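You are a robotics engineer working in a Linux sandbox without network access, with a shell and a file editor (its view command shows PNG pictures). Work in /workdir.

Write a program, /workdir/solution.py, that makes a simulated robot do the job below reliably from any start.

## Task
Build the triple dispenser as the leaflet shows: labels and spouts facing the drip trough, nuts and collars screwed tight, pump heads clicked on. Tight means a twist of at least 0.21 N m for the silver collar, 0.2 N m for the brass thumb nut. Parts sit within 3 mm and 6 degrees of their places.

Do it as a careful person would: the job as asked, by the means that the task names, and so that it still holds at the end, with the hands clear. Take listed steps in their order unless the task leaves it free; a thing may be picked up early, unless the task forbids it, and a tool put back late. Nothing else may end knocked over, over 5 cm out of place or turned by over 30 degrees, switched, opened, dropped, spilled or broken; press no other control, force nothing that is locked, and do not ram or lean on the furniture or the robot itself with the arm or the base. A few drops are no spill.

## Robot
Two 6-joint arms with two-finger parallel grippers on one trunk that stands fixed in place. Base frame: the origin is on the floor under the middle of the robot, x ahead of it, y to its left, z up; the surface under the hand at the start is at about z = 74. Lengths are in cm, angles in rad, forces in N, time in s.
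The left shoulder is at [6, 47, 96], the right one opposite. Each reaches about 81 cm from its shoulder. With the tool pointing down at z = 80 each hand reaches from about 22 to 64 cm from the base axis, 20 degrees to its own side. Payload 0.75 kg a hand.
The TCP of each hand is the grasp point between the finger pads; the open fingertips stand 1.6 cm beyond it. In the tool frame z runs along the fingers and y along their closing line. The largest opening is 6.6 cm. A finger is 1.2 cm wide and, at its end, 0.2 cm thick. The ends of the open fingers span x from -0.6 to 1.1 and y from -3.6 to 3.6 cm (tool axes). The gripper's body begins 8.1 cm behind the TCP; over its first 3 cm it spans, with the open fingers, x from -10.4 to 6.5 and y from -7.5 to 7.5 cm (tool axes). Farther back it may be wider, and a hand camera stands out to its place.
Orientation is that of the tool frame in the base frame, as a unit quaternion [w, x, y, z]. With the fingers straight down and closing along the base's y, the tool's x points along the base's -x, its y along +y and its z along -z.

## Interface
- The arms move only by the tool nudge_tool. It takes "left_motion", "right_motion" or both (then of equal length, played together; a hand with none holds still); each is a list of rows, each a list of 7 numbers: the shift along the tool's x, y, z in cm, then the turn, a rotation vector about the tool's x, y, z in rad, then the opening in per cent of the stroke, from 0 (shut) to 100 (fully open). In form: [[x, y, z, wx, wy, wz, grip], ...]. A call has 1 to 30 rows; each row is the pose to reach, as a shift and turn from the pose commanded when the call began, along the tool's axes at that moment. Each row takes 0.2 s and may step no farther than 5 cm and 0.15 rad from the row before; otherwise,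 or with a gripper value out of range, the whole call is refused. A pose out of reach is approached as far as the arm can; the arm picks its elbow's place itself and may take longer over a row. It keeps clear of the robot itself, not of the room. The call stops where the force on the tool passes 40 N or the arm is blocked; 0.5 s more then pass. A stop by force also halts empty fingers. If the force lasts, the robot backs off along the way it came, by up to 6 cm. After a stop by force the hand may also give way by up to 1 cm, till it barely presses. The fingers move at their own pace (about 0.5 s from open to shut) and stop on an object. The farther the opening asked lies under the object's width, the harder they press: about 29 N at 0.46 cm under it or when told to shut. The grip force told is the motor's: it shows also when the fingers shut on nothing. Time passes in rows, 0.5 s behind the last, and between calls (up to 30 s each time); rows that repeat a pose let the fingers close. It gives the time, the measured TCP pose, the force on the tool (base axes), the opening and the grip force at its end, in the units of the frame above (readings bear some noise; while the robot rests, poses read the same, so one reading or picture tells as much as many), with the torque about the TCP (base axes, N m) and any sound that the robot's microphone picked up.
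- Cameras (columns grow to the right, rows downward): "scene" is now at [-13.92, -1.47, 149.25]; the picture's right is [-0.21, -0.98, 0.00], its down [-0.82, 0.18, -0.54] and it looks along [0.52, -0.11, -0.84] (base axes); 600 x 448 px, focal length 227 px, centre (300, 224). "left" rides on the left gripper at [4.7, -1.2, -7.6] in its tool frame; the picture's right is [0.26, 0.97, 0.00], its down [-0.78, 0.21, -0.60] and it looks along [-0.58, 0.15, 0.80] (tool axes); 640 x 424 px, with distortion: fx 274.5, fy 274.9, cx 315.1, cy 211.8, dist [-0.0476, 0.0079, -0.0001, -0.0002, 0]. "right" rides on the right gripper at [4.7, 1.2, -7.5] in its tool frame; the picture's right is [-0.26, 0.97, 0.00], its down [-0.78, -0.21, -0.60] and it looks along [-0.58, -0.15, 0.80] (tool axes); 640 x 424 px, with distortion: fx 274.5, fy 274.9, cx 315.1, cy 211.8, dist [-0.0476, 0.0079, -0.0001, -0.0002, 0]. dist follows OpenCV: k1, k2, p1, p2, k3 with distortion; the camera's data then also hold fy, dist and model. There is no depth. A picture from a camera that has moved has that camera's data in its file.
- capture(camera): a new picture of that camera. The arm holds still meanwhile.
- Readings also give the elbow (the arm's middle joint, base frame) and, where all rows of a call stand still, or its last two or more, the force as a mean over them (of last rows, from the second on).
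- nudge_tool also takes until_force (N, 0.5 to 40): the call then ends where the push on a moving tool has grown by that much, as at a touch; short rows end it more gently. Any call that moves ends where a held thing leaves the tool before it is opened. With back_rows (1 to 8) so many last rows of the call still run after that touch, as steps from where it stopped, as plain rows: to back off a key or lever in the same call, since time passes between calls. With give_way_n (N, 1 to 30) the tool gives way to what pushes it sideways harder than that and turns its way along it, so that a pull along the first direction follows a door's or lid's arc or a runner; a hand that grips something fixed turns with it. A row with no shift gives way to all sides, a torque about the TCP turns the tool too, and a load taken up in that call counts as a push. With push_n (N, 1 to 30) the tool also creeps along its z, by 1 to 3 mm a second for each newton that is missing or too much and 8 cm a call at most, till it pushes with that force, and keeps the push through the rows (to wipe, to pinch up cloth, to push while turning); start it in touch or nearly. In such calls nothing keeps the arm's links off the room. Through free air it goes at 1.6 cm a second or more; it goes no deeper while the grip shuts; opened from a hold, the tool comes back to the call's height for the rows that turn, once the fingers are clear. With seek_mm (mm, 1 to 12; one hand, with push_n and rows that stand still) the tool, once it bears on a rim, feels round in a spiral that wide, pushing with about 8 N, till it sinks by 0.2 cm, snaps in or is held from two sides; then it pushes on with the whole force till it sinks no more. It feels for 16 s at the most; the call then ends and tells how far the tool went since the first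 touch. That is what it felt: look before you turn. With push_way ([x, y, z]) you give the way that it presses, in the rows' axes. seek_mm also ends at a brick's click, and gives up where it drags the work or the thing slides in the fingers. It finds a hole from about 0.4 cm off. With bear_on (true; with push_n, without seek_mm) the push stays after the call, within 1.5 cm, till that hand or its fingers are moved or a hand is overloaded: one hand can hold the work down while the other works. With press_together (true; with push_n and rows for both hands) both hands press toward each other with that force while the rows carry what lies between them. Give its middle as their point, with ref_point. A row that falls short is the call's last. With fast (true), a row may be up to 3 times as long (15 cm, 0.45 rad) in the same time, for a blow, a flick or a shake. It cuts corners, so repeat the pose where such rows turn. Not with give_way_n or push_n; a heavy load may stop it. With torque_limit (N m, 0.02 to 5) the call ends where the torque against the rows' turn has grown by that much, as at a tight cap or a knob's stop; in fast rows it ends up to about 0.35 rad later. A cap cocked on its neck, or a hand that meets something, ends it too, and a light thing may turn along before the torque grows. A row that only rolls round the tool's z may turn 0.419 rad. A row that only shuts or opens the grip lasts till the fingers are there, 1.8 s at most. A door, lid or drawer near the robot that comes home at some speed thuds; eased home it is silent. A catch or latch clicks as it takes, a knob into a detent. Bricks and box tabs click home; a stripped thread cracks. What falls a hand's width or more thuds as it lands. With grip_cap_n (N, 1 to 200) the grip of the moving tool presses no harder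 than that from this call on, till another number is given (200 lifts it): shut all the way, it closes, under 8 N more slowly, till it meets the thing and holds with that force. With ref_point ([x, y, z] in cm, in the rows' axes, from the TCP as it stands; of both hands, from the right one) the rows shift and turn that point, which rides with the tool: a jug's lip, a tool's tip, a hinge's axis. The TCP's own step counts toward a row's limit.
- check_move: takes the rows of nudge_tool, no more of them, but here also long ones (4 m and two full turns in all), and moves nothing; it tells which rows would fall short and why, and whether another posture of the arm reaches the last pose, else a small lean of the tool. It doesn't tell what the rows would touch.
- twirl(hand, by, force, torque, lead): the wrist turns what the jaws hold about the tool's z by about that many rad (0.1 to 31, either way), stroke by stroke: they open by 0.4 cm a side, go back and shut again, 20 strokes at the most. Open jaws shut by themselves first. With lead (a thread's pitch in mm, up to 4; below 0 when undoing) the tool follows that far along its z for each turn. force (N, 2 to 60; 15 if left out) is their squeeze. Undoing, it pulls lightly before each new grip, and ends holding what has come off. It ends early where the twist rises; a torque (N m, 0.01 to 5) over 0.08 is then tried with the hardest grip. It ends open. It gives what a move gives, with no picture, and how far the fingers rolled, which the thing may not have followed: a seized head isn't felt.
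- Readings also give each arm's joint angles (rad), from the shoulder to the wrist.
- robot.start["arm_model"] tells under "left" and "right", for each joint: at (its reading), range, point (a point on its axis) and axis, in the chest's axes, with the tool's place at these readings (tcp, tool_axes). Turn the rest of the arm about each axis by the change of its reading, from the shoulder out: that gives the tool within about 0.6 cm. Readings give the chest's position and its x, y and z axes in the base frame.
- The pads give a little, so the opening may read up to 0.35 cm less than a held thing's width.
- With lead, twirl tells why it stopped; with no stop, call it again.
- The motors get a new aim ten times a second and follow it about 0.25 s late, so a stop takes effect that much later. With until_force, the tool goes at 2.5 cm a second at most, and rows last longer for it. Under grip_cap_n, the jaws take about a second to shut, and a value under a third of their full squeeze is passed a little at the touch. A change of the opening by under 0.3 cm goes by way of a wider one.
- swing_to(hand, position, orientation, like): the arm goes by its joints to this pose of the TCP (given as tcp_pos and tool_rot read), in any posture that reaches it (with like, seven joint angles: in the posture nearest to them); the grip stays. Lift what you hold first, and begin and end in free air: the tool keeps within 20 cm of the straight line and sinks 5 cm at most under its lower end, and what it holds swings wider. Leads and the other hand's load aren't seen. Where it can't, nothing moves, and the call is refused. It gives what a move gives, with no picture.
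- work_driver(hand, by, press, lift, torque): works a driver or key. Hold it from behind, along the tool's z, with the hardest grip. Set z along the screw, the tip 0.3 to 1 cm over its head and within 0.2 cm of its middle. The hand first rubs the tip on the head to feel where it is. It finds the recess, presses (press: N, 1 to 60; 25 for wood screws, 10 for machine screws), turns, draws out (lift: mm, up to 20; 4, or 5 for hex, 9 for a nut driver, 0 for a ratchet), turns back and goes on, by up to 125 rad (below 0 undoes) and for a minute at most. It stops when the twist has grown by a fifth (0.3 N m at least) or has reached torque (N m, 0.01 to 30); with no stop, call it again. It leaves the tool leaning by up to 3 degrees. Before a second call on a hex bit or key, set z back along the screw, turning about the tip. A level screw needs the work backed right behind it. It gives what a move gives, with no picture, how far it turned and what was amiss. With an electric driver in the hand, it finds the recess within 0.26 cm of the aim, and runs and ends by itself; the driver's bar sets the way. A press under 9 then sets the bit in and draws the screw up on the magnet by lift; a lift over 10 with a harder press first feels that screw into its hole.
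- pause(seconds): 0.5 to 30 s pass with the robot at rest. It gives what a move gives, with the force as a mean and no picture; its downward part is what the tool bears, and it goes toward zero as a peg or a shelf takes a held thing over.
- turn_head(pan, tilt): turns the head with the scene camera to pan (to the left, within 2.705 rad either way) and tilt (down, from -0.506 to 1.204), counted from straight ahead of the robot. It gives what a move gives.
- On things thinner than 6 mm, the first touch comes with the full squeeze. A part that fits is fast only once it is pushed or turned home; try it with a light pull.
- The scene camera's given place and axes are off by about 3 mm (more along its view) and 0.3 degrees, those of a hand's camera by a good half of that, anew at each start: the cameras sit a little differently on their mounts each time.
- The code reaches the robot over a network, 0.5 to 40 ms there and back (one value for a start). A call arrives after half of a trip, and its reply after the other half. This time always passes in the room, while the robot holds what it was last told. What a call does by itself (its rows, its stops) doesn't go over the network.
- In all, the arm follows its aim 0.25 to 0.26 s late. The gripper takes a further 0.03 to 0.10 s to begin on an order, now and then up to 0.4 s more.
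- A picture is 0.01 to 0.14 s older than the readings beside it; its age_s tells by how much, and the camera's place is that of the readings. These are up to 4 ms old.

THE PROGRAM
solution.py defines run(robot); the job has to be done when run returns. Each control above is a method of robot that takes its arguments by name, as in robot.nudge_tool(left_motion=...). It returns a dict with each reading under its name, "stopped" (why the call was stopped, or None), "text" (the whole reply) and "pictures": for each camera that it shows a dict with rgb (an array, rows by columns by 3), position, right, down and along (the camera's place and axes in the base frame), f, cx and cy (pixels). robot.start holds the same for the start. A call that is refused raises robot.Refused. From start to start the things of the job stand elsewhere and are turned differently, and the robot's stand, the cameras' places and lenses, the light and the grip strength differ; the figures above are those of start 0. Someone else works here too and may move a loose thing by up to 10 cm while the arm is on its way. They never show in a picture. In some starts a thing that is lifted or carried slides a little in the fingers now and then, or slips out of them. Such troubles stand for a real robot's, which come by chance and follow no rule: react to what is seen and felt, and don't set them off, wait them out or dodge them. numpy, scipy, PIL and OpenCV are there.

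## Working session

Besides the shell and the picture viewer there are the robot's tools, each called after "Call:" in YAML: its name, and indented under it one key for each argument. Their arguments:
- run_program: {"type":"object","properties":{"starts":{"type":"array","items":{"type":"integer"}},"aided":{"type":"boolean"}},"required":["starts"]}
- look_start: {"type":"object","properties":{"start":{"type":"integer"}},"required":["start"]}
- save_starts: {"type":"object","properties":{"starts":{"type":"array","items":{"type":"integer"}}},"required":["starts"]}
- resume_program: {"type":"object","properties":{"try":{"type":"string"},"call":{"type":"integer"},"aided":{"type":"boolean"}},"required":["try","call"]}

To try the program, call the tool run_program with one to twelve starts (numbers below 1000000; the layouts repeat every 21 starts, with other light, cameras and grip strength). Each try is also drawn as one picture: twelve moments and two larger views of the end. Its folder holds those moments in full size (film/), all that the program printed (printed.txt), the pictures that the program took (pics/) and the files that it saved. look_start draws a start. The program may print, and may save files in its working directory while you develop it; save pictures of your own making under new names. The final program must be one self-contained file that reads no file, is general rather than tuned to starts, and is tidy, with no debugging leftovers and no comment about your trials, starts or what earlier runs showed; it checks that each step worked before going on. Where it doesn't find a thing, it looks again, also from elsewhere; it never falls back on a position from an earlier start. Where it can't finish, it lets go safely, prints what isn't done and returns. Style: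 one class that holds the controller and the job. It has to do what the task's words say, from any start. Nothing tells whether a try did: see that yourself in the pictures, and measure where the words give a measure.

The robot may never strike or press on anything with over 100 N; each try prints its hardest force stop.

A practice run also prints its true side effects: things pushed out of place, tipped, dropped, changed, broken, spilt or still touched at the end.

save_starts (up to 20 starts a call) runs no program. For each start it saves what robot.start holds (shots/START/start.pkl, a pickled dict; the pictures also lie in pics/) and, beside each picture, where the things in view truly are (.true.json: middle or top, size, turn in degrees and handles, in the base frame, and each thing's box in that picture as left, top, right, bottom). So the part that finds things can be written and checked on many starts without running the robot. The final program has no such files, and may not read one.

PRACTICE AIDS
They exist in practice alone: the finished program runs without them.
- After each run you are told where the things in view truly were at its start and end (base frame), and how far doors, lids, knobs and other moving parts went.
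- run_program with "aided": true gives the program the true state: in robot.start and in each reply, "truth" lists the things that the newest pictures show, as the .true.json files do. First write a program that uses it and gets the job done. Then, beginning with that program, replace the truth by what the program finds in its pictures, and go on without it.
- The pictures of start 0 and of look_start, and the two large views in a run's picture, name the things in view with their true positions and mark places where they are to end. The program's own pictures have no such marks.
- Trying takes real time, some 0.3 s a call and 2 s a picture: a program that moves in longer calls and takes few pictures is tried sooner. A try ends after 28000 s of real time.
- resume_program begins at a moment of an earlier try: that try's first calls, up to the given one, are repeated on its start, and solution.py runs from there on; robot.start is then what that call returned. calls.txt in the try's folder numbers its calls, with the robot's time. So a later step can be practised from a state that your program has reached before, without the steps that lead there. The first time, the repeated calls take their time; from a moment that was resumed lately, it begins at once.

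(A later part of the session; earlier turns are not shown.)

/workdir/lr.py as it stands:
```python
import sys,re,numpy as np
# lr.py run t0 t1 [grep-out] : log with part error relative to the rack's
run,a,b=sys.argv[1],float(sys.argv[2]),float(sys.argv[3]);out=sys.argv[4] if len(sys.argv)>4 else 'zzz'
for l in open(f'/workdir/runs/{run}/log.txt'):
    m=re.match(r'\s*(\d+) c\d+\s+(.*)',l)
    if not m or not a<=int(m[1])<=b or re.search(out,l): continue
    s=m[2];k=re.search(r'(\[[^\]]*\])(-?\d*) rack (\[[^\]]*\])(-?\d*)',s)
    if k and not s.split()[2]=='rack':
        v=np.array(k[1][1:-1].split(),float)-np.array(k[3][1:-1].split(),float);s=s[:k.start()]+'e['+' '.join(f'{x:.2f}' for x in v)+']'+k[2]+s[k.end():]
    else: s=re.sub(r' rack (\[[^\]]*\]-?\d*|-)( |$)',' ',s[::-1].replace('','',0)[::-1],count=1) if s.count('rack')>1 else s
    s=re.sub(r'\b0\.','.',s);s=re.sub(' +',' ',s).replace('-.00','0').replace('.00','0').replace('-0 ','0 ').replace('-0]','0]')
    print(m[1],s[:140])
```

```bash
cd /workdir && cat src/k_hand.py
```

```text
    # -------------------------------------------------------------- picking up and setting down

    def source(self, part):
        """The station at which a part lies."""
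        T = self.world.place(part)
        poses = spins(T, 24 if part.kind.alike == 0 and abs(T[2, 2]) > 0.9 else 1)
        return Station(self.world, part, poses, 11.0 if part.name == "pump" and part.parent else HOVER, True)

    def grasp(self, part, hold, source, lift=True):
        """Shuts a hand on a part, and lifts it."""
        world, hand, grip = self.world, hold.hand, hold.grip
        planned = world.place(part)
        tool = inv(planned) @ source.best(hold)[1] @ hold.tool
        self.grip[hand] = 100 * grip.opening / OPEN
        self.travel(hand, shifted(planned @ tool, UP * HOVER))
        world.loosen(part, (0.15, 0.15, 0, 0, 0, 0.02) if part.parent is None else SEATED)
        for heights in ((HOVER - 0.7, 0.55), ()):
            self.check(hand, part)
            if norm(gap(planned, world.place(part))[:3]) > 1.5:
                raise Trouble(f"the {part.name} stands elsewhere")
            goal = world.place(part) @ tool
            goal = shifted(goal, UP * max(TABLE - 0.05 - apply(goal, np.vstack(finger_hulls(grip.opening)))[:, 2].min(), 0))
            if heights:
                self.sink(hand, [shifted(goal, UP * height) for height in heights], 0.5)
        self.settle(hand, goal, apply(inv(tool), grip.spot), 0.08)
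        if world.tool(hand)[2, 3] - goal[2, 3] > grip.room - 0.15:
            raise Trouble(f"the fingers do not get around the {part.name}")
        if abs(self.set_grip(hand, 0) - grip.width + 0.05) > 0.45:
            self.set_grip(hand, grip.opening)
            raise Trouble(f"the {part.name} was not caught")
        T, tool = world.place(part), world.tool(hand)
        part.origin = T, part.parent
        if lift:
            T = stepped(T, np.r_[0, 0, 0, gap(T @ hold.lifted, T @ hold.tool)[3:]], apply(T, grip.spot))
        world.put(part, shifted(T, -tool[:3, 1] * apply(inv(tool) @ T, grip.spot)[1]), hand, np.zeros(6))
        world.loosen(part, (0.08, 0.03, 0.05, 0.015, 0.02, 0.02), tool)
        part.grip = grip
        if lift:
            self.rise(hand, source.rise)

    def goal_for(self, part, T, height=0.0):
        """The tool's pose that holds its load at a height over T, turned as little as the load's shape allows."""
        now = self.world.place(part)
        spin = wrap(yaw_of(inv(T) @ now), 2 * np.pi / part.kind.alike if part.kind.alike else 1e-9)
        T = T @ pose(rot=turn((0, 0, yaw_of(inv(T) @ now) - spin)))
        return shifted(T, UP * height) @ inv(part.local)

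    def handiest(self, part, poses, height):
        """The one of the poses to which the load is best brought from a height over it."""
        hold = Hold(part.parent, part.grip, inv(part.local), inv(part.local))
        T = Station(self.world, part, poses, height).best(hold)[1]
        return min(poses, key=lambda T: strain(hold.hand, shifted(T @ hold.tool, UP * height), 60.4)) if T is None else T

    def release(self, part, T, parent=None):
        """Opens the hand on a part that now stands at T."""
        hand = part.parent
        self.relax(hand)
        self.world.put(part, T, parent, STANDING if parent is None else SEATED)
        self.set_grip(hand, part.grip.loose)

    def set_down(self, part, poses):
        hand, T = part.parent, self.handiest(part, poses, 1.8)
        self.travel(hand, shifted(T, 1.8 * UP) @ inv(part.local))
        self.look(hand)
        for height in (-0.25, -0.7):
            if self.lower(part, T, height):
                break
        now = self.world.place(part)
        self.release(part, standing(*apply(now, part.shape.middle)[:2], yaw_of(now)))
        if T[2, 2] < 0.99:
            self.follow(hand, [self.world.tool(hand) @ pose(-2.5 * UP)], 0.3, False)
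        self.rise(hand)

    def right(self, part):
        """Tips a fallen part toward upright and lets go; if it lies awkwardly, it is first laid down handier."""
        world, source, fall = self.world, self.source(part), part.kind.fall_of(self.world.place(part))
        holds = [hold for hold in holds_of(part.kind, CARRYING, fall) if hold.hand in self.free_hands()]
        spots = roomy_spots(world, part)
        goals = [Station(world, part, [spot @ part.shape.tilted(fall.axis * tilt) for spot in spots]) for tilt in fall.onward]
        goals = goals or [self.target(part, part.seat)]

        def plan(start):
            return next(((hold, goal) for goal in goals if (hold := best_hold(holds, [start, goal])[1])), (None, None))

        hold, goal = plan(source)
        if hold is None:
            handy = [spot @ fall.rest for spot in spots if plan(Station(world, part, [spot @ fall.rest], picking=True))[0]]
            goal = Station(world, part, handy)
            hold = best_hold(holds, [source, goal])[1] if handy else None
        if hold is None:
            raise Trouble(f"the fallen {part.name} is out of reach")
        part.local = source.best(hold)[1]
        self.grasp(part, hold, source)
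        if fall.onward or goal not in goals:
            self.set_down(part, [goal.best(hold)[1]])
            part.dropped = True
            self.lose(part)

    def put_by(self, part, hands=HANDS, keep_out=(), target=None):
        """Moves a part to a free spot on the table from which one of the hands takes it easily, to a target if that is known."""
        world, source, holds = self.world, self.source(part), holds_of(part.kind)
        spots = free_spots(world, part, keep_out)
        grips = np.array([T[:3, 3] for T, _ in spots]).reshape(-1, 3) + UP * (part.kind.grips[0].spot[2] + HOVER)
        first = np.min([np.maximum(reach_cost(hand, grips), best_hold([hold for hold in holds if hold.hand == hand], [source])[0])
                        for hand in HANDS], 0)
        later = np.min([reach_cost(hand, grips) for hand in hands], 0)
        own = 0.015 * np.linalg.norm(grips - world.place(part)[:3, 3], axis=1) + [0.12 * max(4.5 - left, 0) ** 2 for _, left in spots]
        onward, plans = [hold for hold in holds_of(part.kind, FITTING) if hold.hand in hands], {}

        def cost_of(k):
            station = Station(world, part, spins(spots[k][0], 2 if part.kind.alike == 2 else 24))
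            cost, hold = best_hold(holds, [source, station])
            if hold is None:
                return np.inf
            plans[k] = hold, station
            again = Station(world, part, spins(station.best(hold)[1], 1 if part.kind.alike else 24), picking=True)
            return 0.5 * cost + own[k] + best_hold(onward, [again] + [target] * (target is not None), 12)[0]

        bounds = 0.5 * first + later + own + 0.6
        order = np.argsort(bounds)
        chosen = cheapest([(bounds[k], k) for k in np.r_[order[:30], order[30:1500:21]]], cost_of)[1]
        if chosen is None:
            raise Trouble(f"there is no way to move the {part.name}")
        hold, station = plans[chosen]
        self.grasp(part, hold, source)
        self.set_down(part, station.poses)

    # -------------------------------------------------------------- fitting

    def seat_of(self, seat):
        return self.world.place(seat.parent) @ seat.local

    def target(self, part, seat):
        """The station at which a part is fitted."""
        return Station(self.world, part, spins(self.seat_of(seat), part.kind.alike or 24), seat.catches[0] + 1.2)

    def nearest_hand(self, seat):
        return min(HANDS, key=lambda hand: norm(self.seat_of(seat)[:2, 3] - SHOULDER[hand][:2]) - 5 * (hand == "right"))

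    def height(self, part, seat):
        return self.world.place(part)[2, 3] - self.seat_of(seat)[2, 3]

    def lower(self, part, T, height, speed=0.2):
        """Lowers the load to a height over the pose T; tells whether it came to bear on something."""
        levels = np.linspace(self.world.place(part)[2, 3] - T[2, 3], height, 5)[1:]
        touched = self.sink(part.parent, [self.goal_for(part, T, level) for level in levels], speed, learn=False)
        self.jolt(part, 1.0 if touched else 0.4)
        return touched

    def witness(self, hand):
        """The other hand's camera looks at what a hand is doing on the rack."""
        if self.watching == other(hand):
            self.world.loosen(self.rack, (0.05, 0.05, 0, 0, 0, 0.003))
            self.check(other(hand), self.rack)

    def align(self, part, seat, height):
        """Holds the load exactly over its seat, by what both cameras show of the two."""
        hand = part.parent
        for again in range(3):
            if again < 2:
                self.witness(hand)
            self.look(hand)
            goal = self.goal_for(part, self.seat_of(seat), height)
            miss = gap(self.world.place(part), goal @ part.local)
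            if norm(miss[:2]) < 0.07 and abs(miss[5]) < 0.008 and abs(miss[2]) < 0.3 and norm(miss[3:5]) < 0.03:
                break
            self.settle(hand, goal, part.local[:3, 3], 0.06)

    def wiggle(self, part, seat, radius, depth):
        """Lowers the load by a depth in small circles, so that it finds its way in."""
        hand, targets = part.parent, []
        goal = self.goal_for(part, self.seat_of(seat), self.height(part, seat))
        twist = radius / max(part.kind.length, 4) * (part.kind.alike > 0)
        for k in range(1, 31):
            size, angle = min(0.3 + k / 25, 1, (30 - k) / 4), k * np.pi / 3.3
            step = size * np.r_[radius * np.cos(angle), radius * np.sin(angle), 0, 0, 0, twist * np.sin(0.62 * angle)]
            step[2] = -depth * min(k / 24, 1)
            targets.append(joints_for(hand, within_reach(hand, self.world.as_read(hand, stepped(goal, step)))))
        self.drive(hand, targets, False, until_force=30)
        self.world.loosen(self.rack, (0.1, 0.1, 0, 0, 0, 0.006))
        self.jolt(part)

    def passes(self, part, seat, level):
        """Lowers the load till it is under a level; false if it bears on something before."""
        if self.height(part, seat) > level + 2.2:
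            if self.lower(part, self.seat_of(seat), self.height(part, seat) - 0.9):
                return False
            self.lower(part, self.seat_of(seat), level + 0.5, 0.5)
        for beyond in (0.35, 0.7):
            touched = self.lower(part, self.seat_of(seat), level - beyond)
            if touched or self.height(part, seat) < level - 0.15:
                break
        return self.height(part, seat) < level

    def peck(self, part, seat, level):
        """Brings down a long load that has gone in with one end only, by moving it toward either end."""
        hand, home = part.parent, seat.local
        for along in (0.45, -0.45):
            self.rise(hand, 0.35, 0.4)
            seat.local = home @ pose((along, 0, 0))
            self.trim(hand, self.goal_for(part, self.seat_of(seat), self.height(part, seat)), part.local[:3, 3], 0.15)
            if self.passes(part, seat, level):
                return True
        return False

    def enter(self, part, seat, catch, level):
        """Gets the load past a height at which it may catch and on to a level, each try with a slightly different aim."""
        hand, is_long = part.parent, part.kind.length > 5
        for attempt, (x, y, twist) in enumerate(AIMS):
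            size = 0.12 * (1 + 0.7 * (seat.failures % 2))
            seat.local = pose(seat.spot) @ standing(size * x, size * y, size * twist / part.kind.length * (part.kind.alike > 1 or part.name in BOTTLES), 0)
            self.align(part, seat, catch + 0.65)
            if not self.lower(part, self.seat_of(seat), catch + 0.25):
                self.trim(hand, self.goal_for(part, self.seat_of(seat), self.height(part, seat)), part.local[:3, 3], 0.04)
            if is_long and attempt % 2:
                self.wiggle(part, seat, 0.2, 0.9)
            if self.passes(part, seat, level):
                break
            if part.name == "trough" and self.height(part, seat) < catch - 0.3 and self.peck(part, seat, level):
                break
            self.wiggle(part, seat, 0.25 + 0.15 * (attempt % 2), 0.4)
            if self.passes(part, seat, level):
                break
            self.rise(hand, max(catch + 0.8 - self.height(part, seat), 0.6) + 0.8 * is_long)
        else:
            seat.failures += 1
            raise Trouble(f"the {part.name} does not go in")
        seat.local = pose(seat.spot)

    def insert(self, part, seat):
        """Lowers the load into its seat and lets go of it there."""
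        hand, over, seat.local = part.parent, seat.catches[0] + 1.2, pose(seat.spot)
        T = self.handiest(part, spins(self.seat_of(seat), part.kind.alike or 24), over)
        self.travel(hand, shifted(T, UP * over) @ inv(part.local))
        self.watch(other(hand), T[:3, 3] + UP * seat.catches[0], T @ inv(part.local))
        for catch in seat.catches:
            if self.height(part, seat) > catch + 1.5:
                self.lower(part, self.seat_of(seat), catch + 0.9, 0.5)
            self.enter(part, seat, catch, seat.thread + 0.3 if catch == seat.catches[-1] else catch - 0.35)
        self.lower(part, self.seat_of(seat), seat.thread - 0.35)
        self.release(part, self.goal_for(part, self.seat_of(seat), seat.thread) @ part.local, seat.parent)
        self.rise(hand, seat.catches[0] + 0.5 if part.name == "collar" else HOVER)
        self.check(hand, part)

    def click(self, part, seat):
        """Presses on top of a part with the fingertips till it is heard to snap on."""
        hand = self.nearest_hand(seat)
        self.grip[hand] = 10.0
        self.travel(hand, self.around(hand, part, 0.0, HOVER))
        self.check(hand, part)
        self.settle(hand, self.around(hand, part, 0.0, 2.3), np.array([PAD, 0, TIP]))
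        for depth in (0.5, 1.0, 1.6):
            if not self.snapped:
                self.sink(hand, [self.around(hand, part, 0.0, 1.7 - depth)], 0.2, 6 * depth, False)
        self.rise(hand)
        if not self.snapped:
            raise Trouble(f"the {part.name} does not click")

    def fetch(self, part, seat):
        """Picks a part up in a way that suits its seat, by way of a handier spot if need be."""
        holds = holds_of(part.kind, FITTING)
        target = self.target(part, seat)
        costs = {hand: best_hold([hold for hold in holds if hold.hand == hand], [target])[0] for hand in HANDS}
        least = min(costs.values())
        if least == np.inf:
            raise Trouble(f"the place of the {part.name} is out of reach")
        for detour in (4.0, 6.0, np.inf):
            if part.name not in BOTTLES or self.label_known(part):
                source = self.source(part)
                cost, hold = best_hold(holds, [source, target], np.inf if part.name == "pump" else least + detour)
                if hold is not None and (cost < least + detour or part.name == "pump"):
                    return self.grasp(part, hold, source)
            if part.name != "pump":
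                self.uncover(part)
                self.put_by(part, [hand for hand in HANDS if costs[hand] < least + 1.2], target=target)
        raise Trouble(f"the {part.name} cannot be brought to its place")

    # -------------------------------------------------------------- screwing

    def around(self, hand, part, roll, above=0.0):
        """The upright tool pose, with the last joint at roll, whose pads flank a threaded part."""
        T = pose(self.world.place(part)[:3, 3] + UP * (TIP + 0.3 + above), DOWN)
        q = joints_for(hand, self.world.as_read(hand, T))
        return T @ pose(rot=turn((0, 0, roll - q[5]))) @ pose((-0.05, 0, 0))

    def stroke(self, hand, part, seat, by, force, pace, limit):
        """Grips a threaded part, turns it and lets go; tells whether the twist reached the limit."""
        world, grip = self.world, part.kind.grips[0]
        if abs(self.joints(hand)[5] + by) > ROLL + 0.1:
            self.roll(hand, -np.sign(by) * ROLL)
        world.loosen(self.rack, (0.15, 0.15, 0, 0, 0, 0.008))
        self.check(hand, self.rack)
        goal = self.around(hand, part, self.joints(hand)[5])
        self.settle(hand, goal, np.zeros(3))
        if world.tool(hand)[2, 3] - goal[2, 3] > 0.55:
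            raise Trouble(f"the fingers do not get around the {part.name}")
        if abs(self.set_grip(hand, 0, force) - grip.width + 0.1) > 0.4:
            raise Trouble(f"the {part.name} was not caught on its thread")
        if part.turned < 5 and by > 0:
            self.follow(hand, [shifted(world.tool(hand), -UP * (0.1 + seat.pitch / 2))], 0.4, False, until_force=30)
        start = self.joints(hand)[5]
        stopped = self.roll(hand, start + by, pace, torque_limit=limit)
        turned = self.joints(hand)[5] - start
        sunk = min(seat.pitch * turned / (2 * np.pi), max(self.height(part, seat), 0))
        part.turned, part.local = part.turned + turned, shifted(part.local, -UP * sunk)
        world.loosen(part, (0, 0, sunk / 3, 0, 0, 0))
        self.set_grip(hand, grip.width + 1.5)
        if hand in self.adrift:
            self.anchor(hand)
        self.trim(hand, self.around(hand, part, self.joints(hand)[5]), np.zeros(3), 0.35)
        return "torque" in stopped

    def screw(self, part, seat):
        """Runs a threaded part down, fast at first, and tightens it with the hardest grip."""
        hand = self.nearest_hand(seat)
        self.grip[hand] = 100 * (part.kind.grips[0].width + 1.5) / OPEN
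        self.travel(hand, self.around(hand, part, -ROLL, HOVER))
        self.watch(other(hand), self.seat_of(seat)[:3, 3], self.around(hand, part, 0))
        self.witness(hand)
        self.look(hand)
        self.sink(hand, [self.around(hand, part, -ROLL, above) for above in (HOVER - 0.7, 0)], 0.5)
        travel, tight = 2 * np.pi * seat.thread / seat.pitch, False
        for _ in range(int(travel / ROLL / 2) + 7):
            if part.turned < travel - 8.5:
                binds = self.stroke(hand, part, seat, 2 * ROLL, 200 if part.turned > 5 else 15, 0.41, 0.18)
            else:
                binds = self.stroke(hand, part, seat, 2 * ROLL, 200, 0.19, 0.18)
            if binds or part.turned > travel + 2:
                tight = any(self.stroke(hand, part, seat, 0.7, 200, 0.05, limit) for limit in TIGHT)
                if tight:
                    break
        self.rise(hand, HOVER + 2)
        self.witness(hand)
        self.look(hand)
        if not tight or self.height(part, seat) > 0.35:
            raise Trouble(f"the {part.name} does not get tight")
```

```bash
cd /workdir && cat src/l_job.py src/z_run.py
```

```text
    # -------------------------------------------------------------- the job

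    def persist(self, action, *args):
        """Tries an action anew after each trouble."""
        for left in range(5, -1, -1):
            try:
                self.mend()
                return action(*args)
            except Trouble as trouble:
                self.recover(trouble)
                if not left:
                    raise

    def mend(self):
        """Finds lost parts again and stands up those that have fallen over."""
        world = self.world
        for _ in range(7):
            while self.lost:
                self.seek(self.lost[0])
            fallen = [part for part in world.parts if part.parent is None and part.kind.fall_of(world.place(part))]
            if not fallen:
                return
            self.right(fallen[0])
        raise Trouble(f"the {fallen[0].name} does not stay upright")

    def recover(self, trouble):
        """Takes the hands away from what they were at."""
        for hand in HANDS:
            if self.world.load(hand) is None and self.grip[hand] == 0:
                self.set_grip(hand, self.world.readings[hand].width + 1.0)
            if hand != self.watching and self.world.tool(hand)[2, 3] < TABLE + 22:
                self.rise(hand, HOVER)

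    def rack_home(self):
        """Where the rack has to stand for the arms to reach all its seats from straight above."""
        yaw = np.copysign(np.pi / 2, yaw_of(self.world.place(self.rack)))
        for x in np.arange(35, 41, 0.5):
            home = standing(x, np.sqrt(55.3 ** 2 - (x - 6) ** 2) - 54, yaw) @ pose((0, -ROW, 0))
            if self.world.from_edge(apply(home, self.rack.shape.skin)[:, :2]).min() > 2.5:
                break
        return home

    def in_the_way(self, thing, lane, margin):
        """The things on the table that a thing would come near on a lane."""
        world = self.world
        room = Room(world, None, world.parts, [(thing.shape, T) for T in lane[1:]])
        return [part for part in world.parts if part is not thing and part.parent is None
                and room.distance(apply(world.place(part), part.shape.skin), table=False).min() < margin]

    def shove(self, thing, home, margin=1.5):
        """Clears a lane and slides a big thing along it."""
        drags = 0
        for _ in range(14):
            T = self.world.place(thing)
            way = gap(T, home)
            if norm(way[:2]) < 1.3 + 0.4 * drags and abs(way[5]) < 0.12 + 0.03 * drags:
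                return
            lane = [stepped(T, way * share) for share in np.linspace(0, 1, 7)]
            blocking = [part for part in self.in_the_way(thing, lane, margin) if part.name not in FURNITURE + ("bar",)]
            if blocking:
                part = max(blocking, key=lambda part: part.shape.box[1][2])
                self.put_by(part, ["right"] if part.name in ("collar", "head") else HANDS, [(thing.shape, at) for at in lane])
            else:
                self.drag(thing, lane)
                drags += 1
        raise Trouble(f"the {thing.name} does not get to its place")

    def uncover(self, part):
        """Slides the pumps' stand aside if it keeps the hands from a part, and draws a far bar nearer on its rest."""
        world = self.world
        stand, rest = world.named("stand")[0], world.named("rest")[0]
        if norm(gap(stand.local, world.place(part))[:2]) < 22:
            for radius, bearable in ((3.6, 6), (8.5, 19)):
                self.ease(part, stand, [shifted(self.stand_at, radius * way[:3, 0]) for way in spins(pose(), 12)], bearable)
        if part.name == "bar" and norm(gap(world.place(rest), world.place(part))[:2]) < 1.5:
            self.ease(part, part, [shifted(world.place(part) @ pose((by, 0, 0)), (-1.5, 0, 0)) for by in (-4, 4)], 5)

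    def ease(self, part, thing, poses, bearable):
        """If a part is hard to pick up, slides a thing to the pose that helps most."""
        def effort(T):
            local, thing.local = thing.local, T
            cost = best_hold(holds_of(part.kind), [self.source(part)])[0]
            thing.local = local
            return min(cost, 20)

        if effort(thing.local) > bearable:
            options = [(effort(thing.local) - 1.5, None)]
            for T in poses:
                blocking = [near for near in self.in_the_way(thing, [T, T], 0.6) if near.name != "rest" or thing is not part]
                if not any(near is part or near.name in FURNITURE for near in blocking):
                    options.append((effort(T) + len(blocking), T))
            T = min(options, key=lambda option: option[0])[1]
            if T is not None:
                self.shove(thing, T, 0.6)

    def drag(self, thing, lane):
        """Slides a thing along a lane, as far as one hand can."""
        world, source = self.world, self.source(thing)
        for count in (7, 4, 2):
            hold = best_hold(holds_of(thing.kind, SLIDING), [source] + [Station(world, thing, [T], picking=True) for T in lane[1:count]])[1]
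            if hold is not None:
                break
        else:
            raise Trouble(f"the {thing.name} is out of reach")
        self.grasp(thing, hold, source, False)
        hand, tools = hold.hand, [shifted(T, 0.2 * UP) @ inv(thing.local) for T in lane[1:count]]
        self.follow(hand, tools, 0.5, False, until_force=30)
        for _ in range(2):
            miss = gap(world.tool(hand), tools[-1]) * (1, 1, 0, 0, 0, 1)
            if norm(miss[:2]) > 0.7 or abs(miss[5]) > 0.06:
                beyond = miss * min(0.7, 1.2 / norm(miss[:2]))
                self.follow(hand, [stepped(tools[-1], beyond)], 0.4, False, until_force=30)
        now = world.place(thing)
        self.release(thing, standing(*now[:2, 3], yaw_of(now), lane[0][2, 3]))
        self.rise(hand)
        self.grip[hand] = 100.0
        self.rise(hand, 7.0)
        world.loosen(thing, (0.5, 0.5, 0, 0, 0, 0.1))
        self.check(hand, thing)

    def fit(self, part, seat):
        part.seat = seat
        if part.parent is not seat.parent:
            self.snapped = False
            if part.parent not in HANDS:
                self.fetch(part, seat)
            self.insert(part, seat)
        if seat.thread:
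            self.screw(part, seat)
        if seat.clicks and not self.snapped:
            self.click(part, seat)
        part.fitted = True

    def fill(self, name, seats):
        """Fits the parts of a name into the seats, pairing them from right to left."""
        world = self.world
        parts = sorted(world.named(name), key=lambda part: world.place(part)[1, 3])
        for part, seat in zip(parts, sorted(seats, key=lambda seat: self.seat_of(seat)[1, 3])):
            self.persist(self.fit, part, seat)

    def find_parts(self):
        """Looks over the table, and again from elsewhere while parts are missing."""
        views = self.survey()
        for shift in (-5, 5, None):
            missing = self.take_stock(views)
            if not missing:
                return
            if shift is not None:
                views = views[:1] + [view for hand in HANDS for view in self.sweep(hand, self.world.parts, shift)]
        raise Trouble("not found: " + ", ".join(missing))

    def assemble(self):
        world, rack = self.world, self.rack
        bottles, deck = [world.named(name)[0] for name in BOTTLES], PLATE + SLEEVE + BAR
        stand = world.named("stand")[0]
        self.stand_at = world.place(stand)
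        self.persist(self.shove, rack, self.rack_home())
        self.fill("trough", [Seat(rack, (0, GUTTER, POCKET), [PLATE - POCKET])])
        self.fill("grid", [Seat(world.named("trough")[0], (0, 0, 0.28), [2.27])])
        pockets = [Seat(rack, (k * PITCH, ROW, POCKET), [PLATE - POCKET]) for k in (-1, 0, 1)]
        for name, seat in sorted(zip(BOTTLES, pockets), key=lambda pair: self.seat_of(pair[1])[1, 3]):
            self.fill(name, [seat])
        self.fill("sleeve", [Seat(rack, (x, ROW, PLATE), [ROD_TOP - PLATE]) for x in (-ROD, ROD)])
        self.fill("bar", [Seat(rack, (0, ROW, deck - BAR), [POCKET + BOTTLE - deck + BAR, ROD_TOP - deck + BAR])])
        self.fill("nut", [Seat(rack, (x, ROW, deck), [ROD_TOP - deck], 0.78, 0.125) for x in (-ROD, ROD)])
        self.fill("pump", [Seat(bottle, (0, 0, BOTTLE - FLANGE), [FLANGE, 2.55]) for bottle in bottles])
        self.fill("collar", [Seat(bottle, (0, 0, 11.2), [4.75, 3.1, 1.55], 0.85, 0.4) for bottle in bottles])
        self.fill("head", [Seat(bottle, (0, 0, 14.95), [1.0], clicks=True) for bottle in bottles])
        if norm(gap(self.stand_at, world.place(stand))[:2]) > 4.2:
            self.persist(self.shove, stand, self.stand_at, 0.6)

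    def put_down(self, part):
        """Puts a load where it is safe: a pump back into its stand, anything else on a free spot nearby."""
        world, stand = self.world, self.world.named("stand")[0]
        if part.name == "pump":
            taken = [pump.local[0, 3] for pump in world.family(stand)[1:]]
            x = max(HOLES, key=lambda x: min((abs(x - at) for at in taken), default=0))
            self.insert(part, Seat(stand, (x, 0, STAND - FLANGE), [FLANGE]))
        else:
            self.set_down(part, roomy_spots(world, part))

    def empty(self, hand):
        """Puts a hand's load down, at the worst straight under the hand."""
        part = self.world.load(hand)
        if part is not None:
            with suppress(Trouble):
                self.put_down(part)
        if self.world.load(hand) is not None:
            now = self.world.tool(hand)
            self.sink(hand, [shifted(now, UP * (TABLE - self.world.place(part)[2, 3] - 0.5))], 0.4)
            self.release(part, self.world.place(part))
            self.rise(hand)

    def work(self):
        """Does the job, clears the hands and tells what is not done."""
        try:
            self.find_parts()
            self.assemble()
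        except (Trouble, self.robot.Refused) as trouble:
            print(f"Giving up: {trouble}.")
        for action in (self.empty, self.park):
            for hand in HANDS:
                with suppress(Trouble, self.robot.Refused):
                    action(hand)
        left = {name: count - sum(part.fitted for part in self.world.named(name)) for name, count in NEEDED.items()}
        undone = [f"{count} x {name}" for name, count in left.items() if count]
        print("Not fitted: " + ", ".join(undone) if undone else "The dispenser is built.")


def run(robot):
    Builder(robot).work()
```

```bash
cd /workdir && for s in 6 4; do echo == $s; python3 lr.py 021_start$s 0 2000 2>&1 | cut -c1-200 | tail -70; done
```

```text
== 6
4 NEW nudge_tool left joints allow a turn about the tool's z of: [2.618, -3.491]
8 NEW nudge_tool right joints allow a turn about the tool's z of: [3.491, -2.618]
41 cwd /workdir/runs/021_start6
41 == spoil grid (90, 0, 0) 0
41 grasp grid right 42 0 3.9 [37.7 -27.5 74.0]
64 #14 r grid e[.05 -.16 -.01]-0
67 #15 r grid e[.05 -.13 -.01]-0
72 width 1.15 32.9
74 in [.31 0 .93]
83 #16 r grid e[.62 1.62 1.57]1
88 lower -.25 .06 F [0 0 0] TOUCH [-5 3 8]
94 down grid [42.6 -57.9 74.0]
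94 == seek grid
101 #18 sightings .79@[42.8 -58.1]t90 .56@[41.5 -69.7]t0 .48@[23.1 -60.2]t0
110 #20 sightings .80@[42.8 -58.1]t90 .58@[40.2 -69.6]t0 .54@[37.9 -69.6]t0
110 found [43.3 -56.4 75.4] [.39 1.64 1.37]0
110 == spoil grid (180, 0, 0) 7
110 grasp grid right 0 2 .0 [43.3 -56.4 75.4]
119 #21 r grid e[.78 1.61 1.48]-1
121 #22 r grid e[.79 1.60 1.51]0
125 width 1.14 32.6
127 in [.34 0 .94]
127 cost 4.407046678827401 [45.0 -58.0 77.4]
138 == seek grid
147 #24 sightings 1.14@[44.9 -59.0]t119 .60@[43.2 -69.7]t0 .42@[23.2 -61.1]t0
157 #26 sightings .81@[44.5 -58.5]t90 .46@[41.4 -59.0]t90 .44@[40.4 -70.2]t0
157 found [45.0 -60.1 75.4] [.25 -.99 2.10]-0
157 == right grid
157 grasp grid right 35 2 2.8 [45.0 -60.1 75.4]
165 #27 r NOT SEEN grid e[.54 -1.23 2.05]1
165 TROUBLE the grid is not where it should be
167 == seek grid
178 #29 sightings .23@[23.1 -57.1]t0 .22@[23.2 -60.7]t0 .20@[33.0 -67.5]t0
192 #34 sightings .70@[43.8 -2.3]t0 .37@[31.1 42.5]t0 .20@[23.9 8.0]t0
209 #36 sightings .73@[35.3 5.2]t0 .04@[32.5 3.7]t0
209 found [35.3 5.2 74.0] [-9.53 64.28 .70]82
209 == spoil grid (35, 10, 0) 12
209 grasp grid right 0 0 .0 [35.3 5.2 74.0]
221 #37 r NOT SEEN grid e[-9.25 64.13 .70]82
221 SPOIL the grid is not where it should be
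221 TROUBLE the grid is not where it should be
223 == seek grid
240 #39 sightings .80@[34.7 6.3]t0 .35@[22.2 -.5]t0
257 #41 sightings .99@[34.8 6.3]t0 .41@[22.2 .4]t0
257 found [34.8 6.4 74.0] [-10.02 65.48 .70]83
261 NEW nudge_tool left hand out of reach, approached as far as the arm can: row 10 (row 10: the arm would meet the other arm; short by 3.7 cm a
265 == end
== 4
200 lower -.70 -.31 F [-1 1 -1] TOUCH [-5 0 5]
206 down sleeve [52.6 47.0 74.0]
206 == seek sleeve
212 #35 sightings 1.45@[52.4 46.7]t90 .16@[54.8 43.6]t0 .08@[57.4 60.3]t0
218 #37 sightings 1.31@[52.7 46.8]t90 .28@[50.4 46.3]t0 .17@[47.2 45.9]t0
218 found [48.2 46.9 75.0] -
218 == right sleeve
218 grasp sleeve left 35 3 3.8 [48.2 46.9 75.0]
221 #38 l sleeve - rack [.32 -.08 0]-0
224 #39 l sleeve - rack [.32 -.08 0]-0
227 width 2.05 32.9
229 in [.31 0 .69]
235 #40 l sleeve e[-.11 -.04 -.04]
238 lower -.25 -.08 F [-5 0 3]
240 lower -.70 -.08 F [0 0 -1] TOUCH [-9 1 8]
244 down sleeve [60.3 31.9 74.0]
244 == seek sleeve
262 #42 sightings 1.19@[60.3 32.0]t0 .27@[73.1 23.3]t90 .26@[62.2 34.2]t90
275 #44 sightings 1.21@[60.3 31.9]t0 .25@[66.4 22.7]t0 .18@[68.8 22.6]t0
275 found [60.3 31.9 74.0] [.32 -.06 0]
275 == spoil collar (40, 0, 0) 12
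275 grasp collar right 0 0 .0 [33.2 -25.6 74.0]
280 #45 r collar e[-.07 -.13 0]
282 #46 r collar e[-.07 -.12 0]
286 width 3.25 33.2
287 in [.24 0 .72]
287 cost .10765618041407417 [34.5 -25.8 75.0]
292 ! gri=200 /3 heard: thud F [1 1 1] M-.01
296 == seek collar
302 #48 sightings 1.84@[28.4 -29.1]t180 .98@[37.9 -34.8]t0 .04@[22.6 -24.5]t0
312 #50 sightings 1.86@[28.4 -29.0]t180 .04@[22.5 -28.1]t0
312 found [28.4 -29.1 75.7] [.22 -.02 1.68]
312 == right collar
312 grasp collar right 35 2 2.8 [28.4 -29.1 75.7]
318 #51 r collar e[-.22 .16 1.68]
320 #52 r collar e[-.25 .18 1.70]
322 width 3.31 32.7
324 in [.35 0 .95]
329 #53 r collar e[-.06 -1.21 1.88]
335 lower -.25 .06 F [-2 1 -1] TOUCH [-7 2 6]
342 down collar [57.7 -50.7 74.0]
342 == seek collar
349 #55 sightings 1.18@[57.6 -50.7]t90
357 #57 sightings 1.04@[57.6 -50.8]t90
357 found [57.5 -51.7 75.7] [.02 -1.15 1.87]
357 == right collar
357 grasp collar right 49 1 5.1 [57.5 -51.7 75.7]
360 #58 r collar e[-.22 -1.06 1.88]
362 #59 r collar e[-.21 -1.07 1.88]
366 width 3.27 33.0
367 in [.17 0 .97]
374 #60 r collar e[-.26 .06 .28]
380 lower -.25 .19 F [1 1 0] TOUCH [-7 1 14]
384 down collar [37.5 -50.5 74.0]
384 == seek collar
390 #62 sightings 1.82@[37.4 -50.3]t0 .26@[35.6 -36.3]t90
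398 #64 sightings 1.88@[37.5 -50.5]t0
398 found [37.5 -50.6 74.0] [.08 -.10 0]
398 == spoil nut (10, 0, 0) 14
398 grasp nut left 0 0 .0 [29.3 17.4 74.0]
404 #65 l nut - rack [.31 -.08 0]-0
406 #66 l nut - rack [.31 -.08 .01]-0
409 width 2.48 33.3
411 in [.20 0 .86]
411 cost .2135531142662115 [37.4 27.1 74.1]
415 ! gri=200 /3 heard: thud F [0 -1 0] M00
419 == seek nut
426 #68 sightings 2.11@[33.7 28.8]t0
426 found [33.7 28.7 74.0] -
435 == end
```

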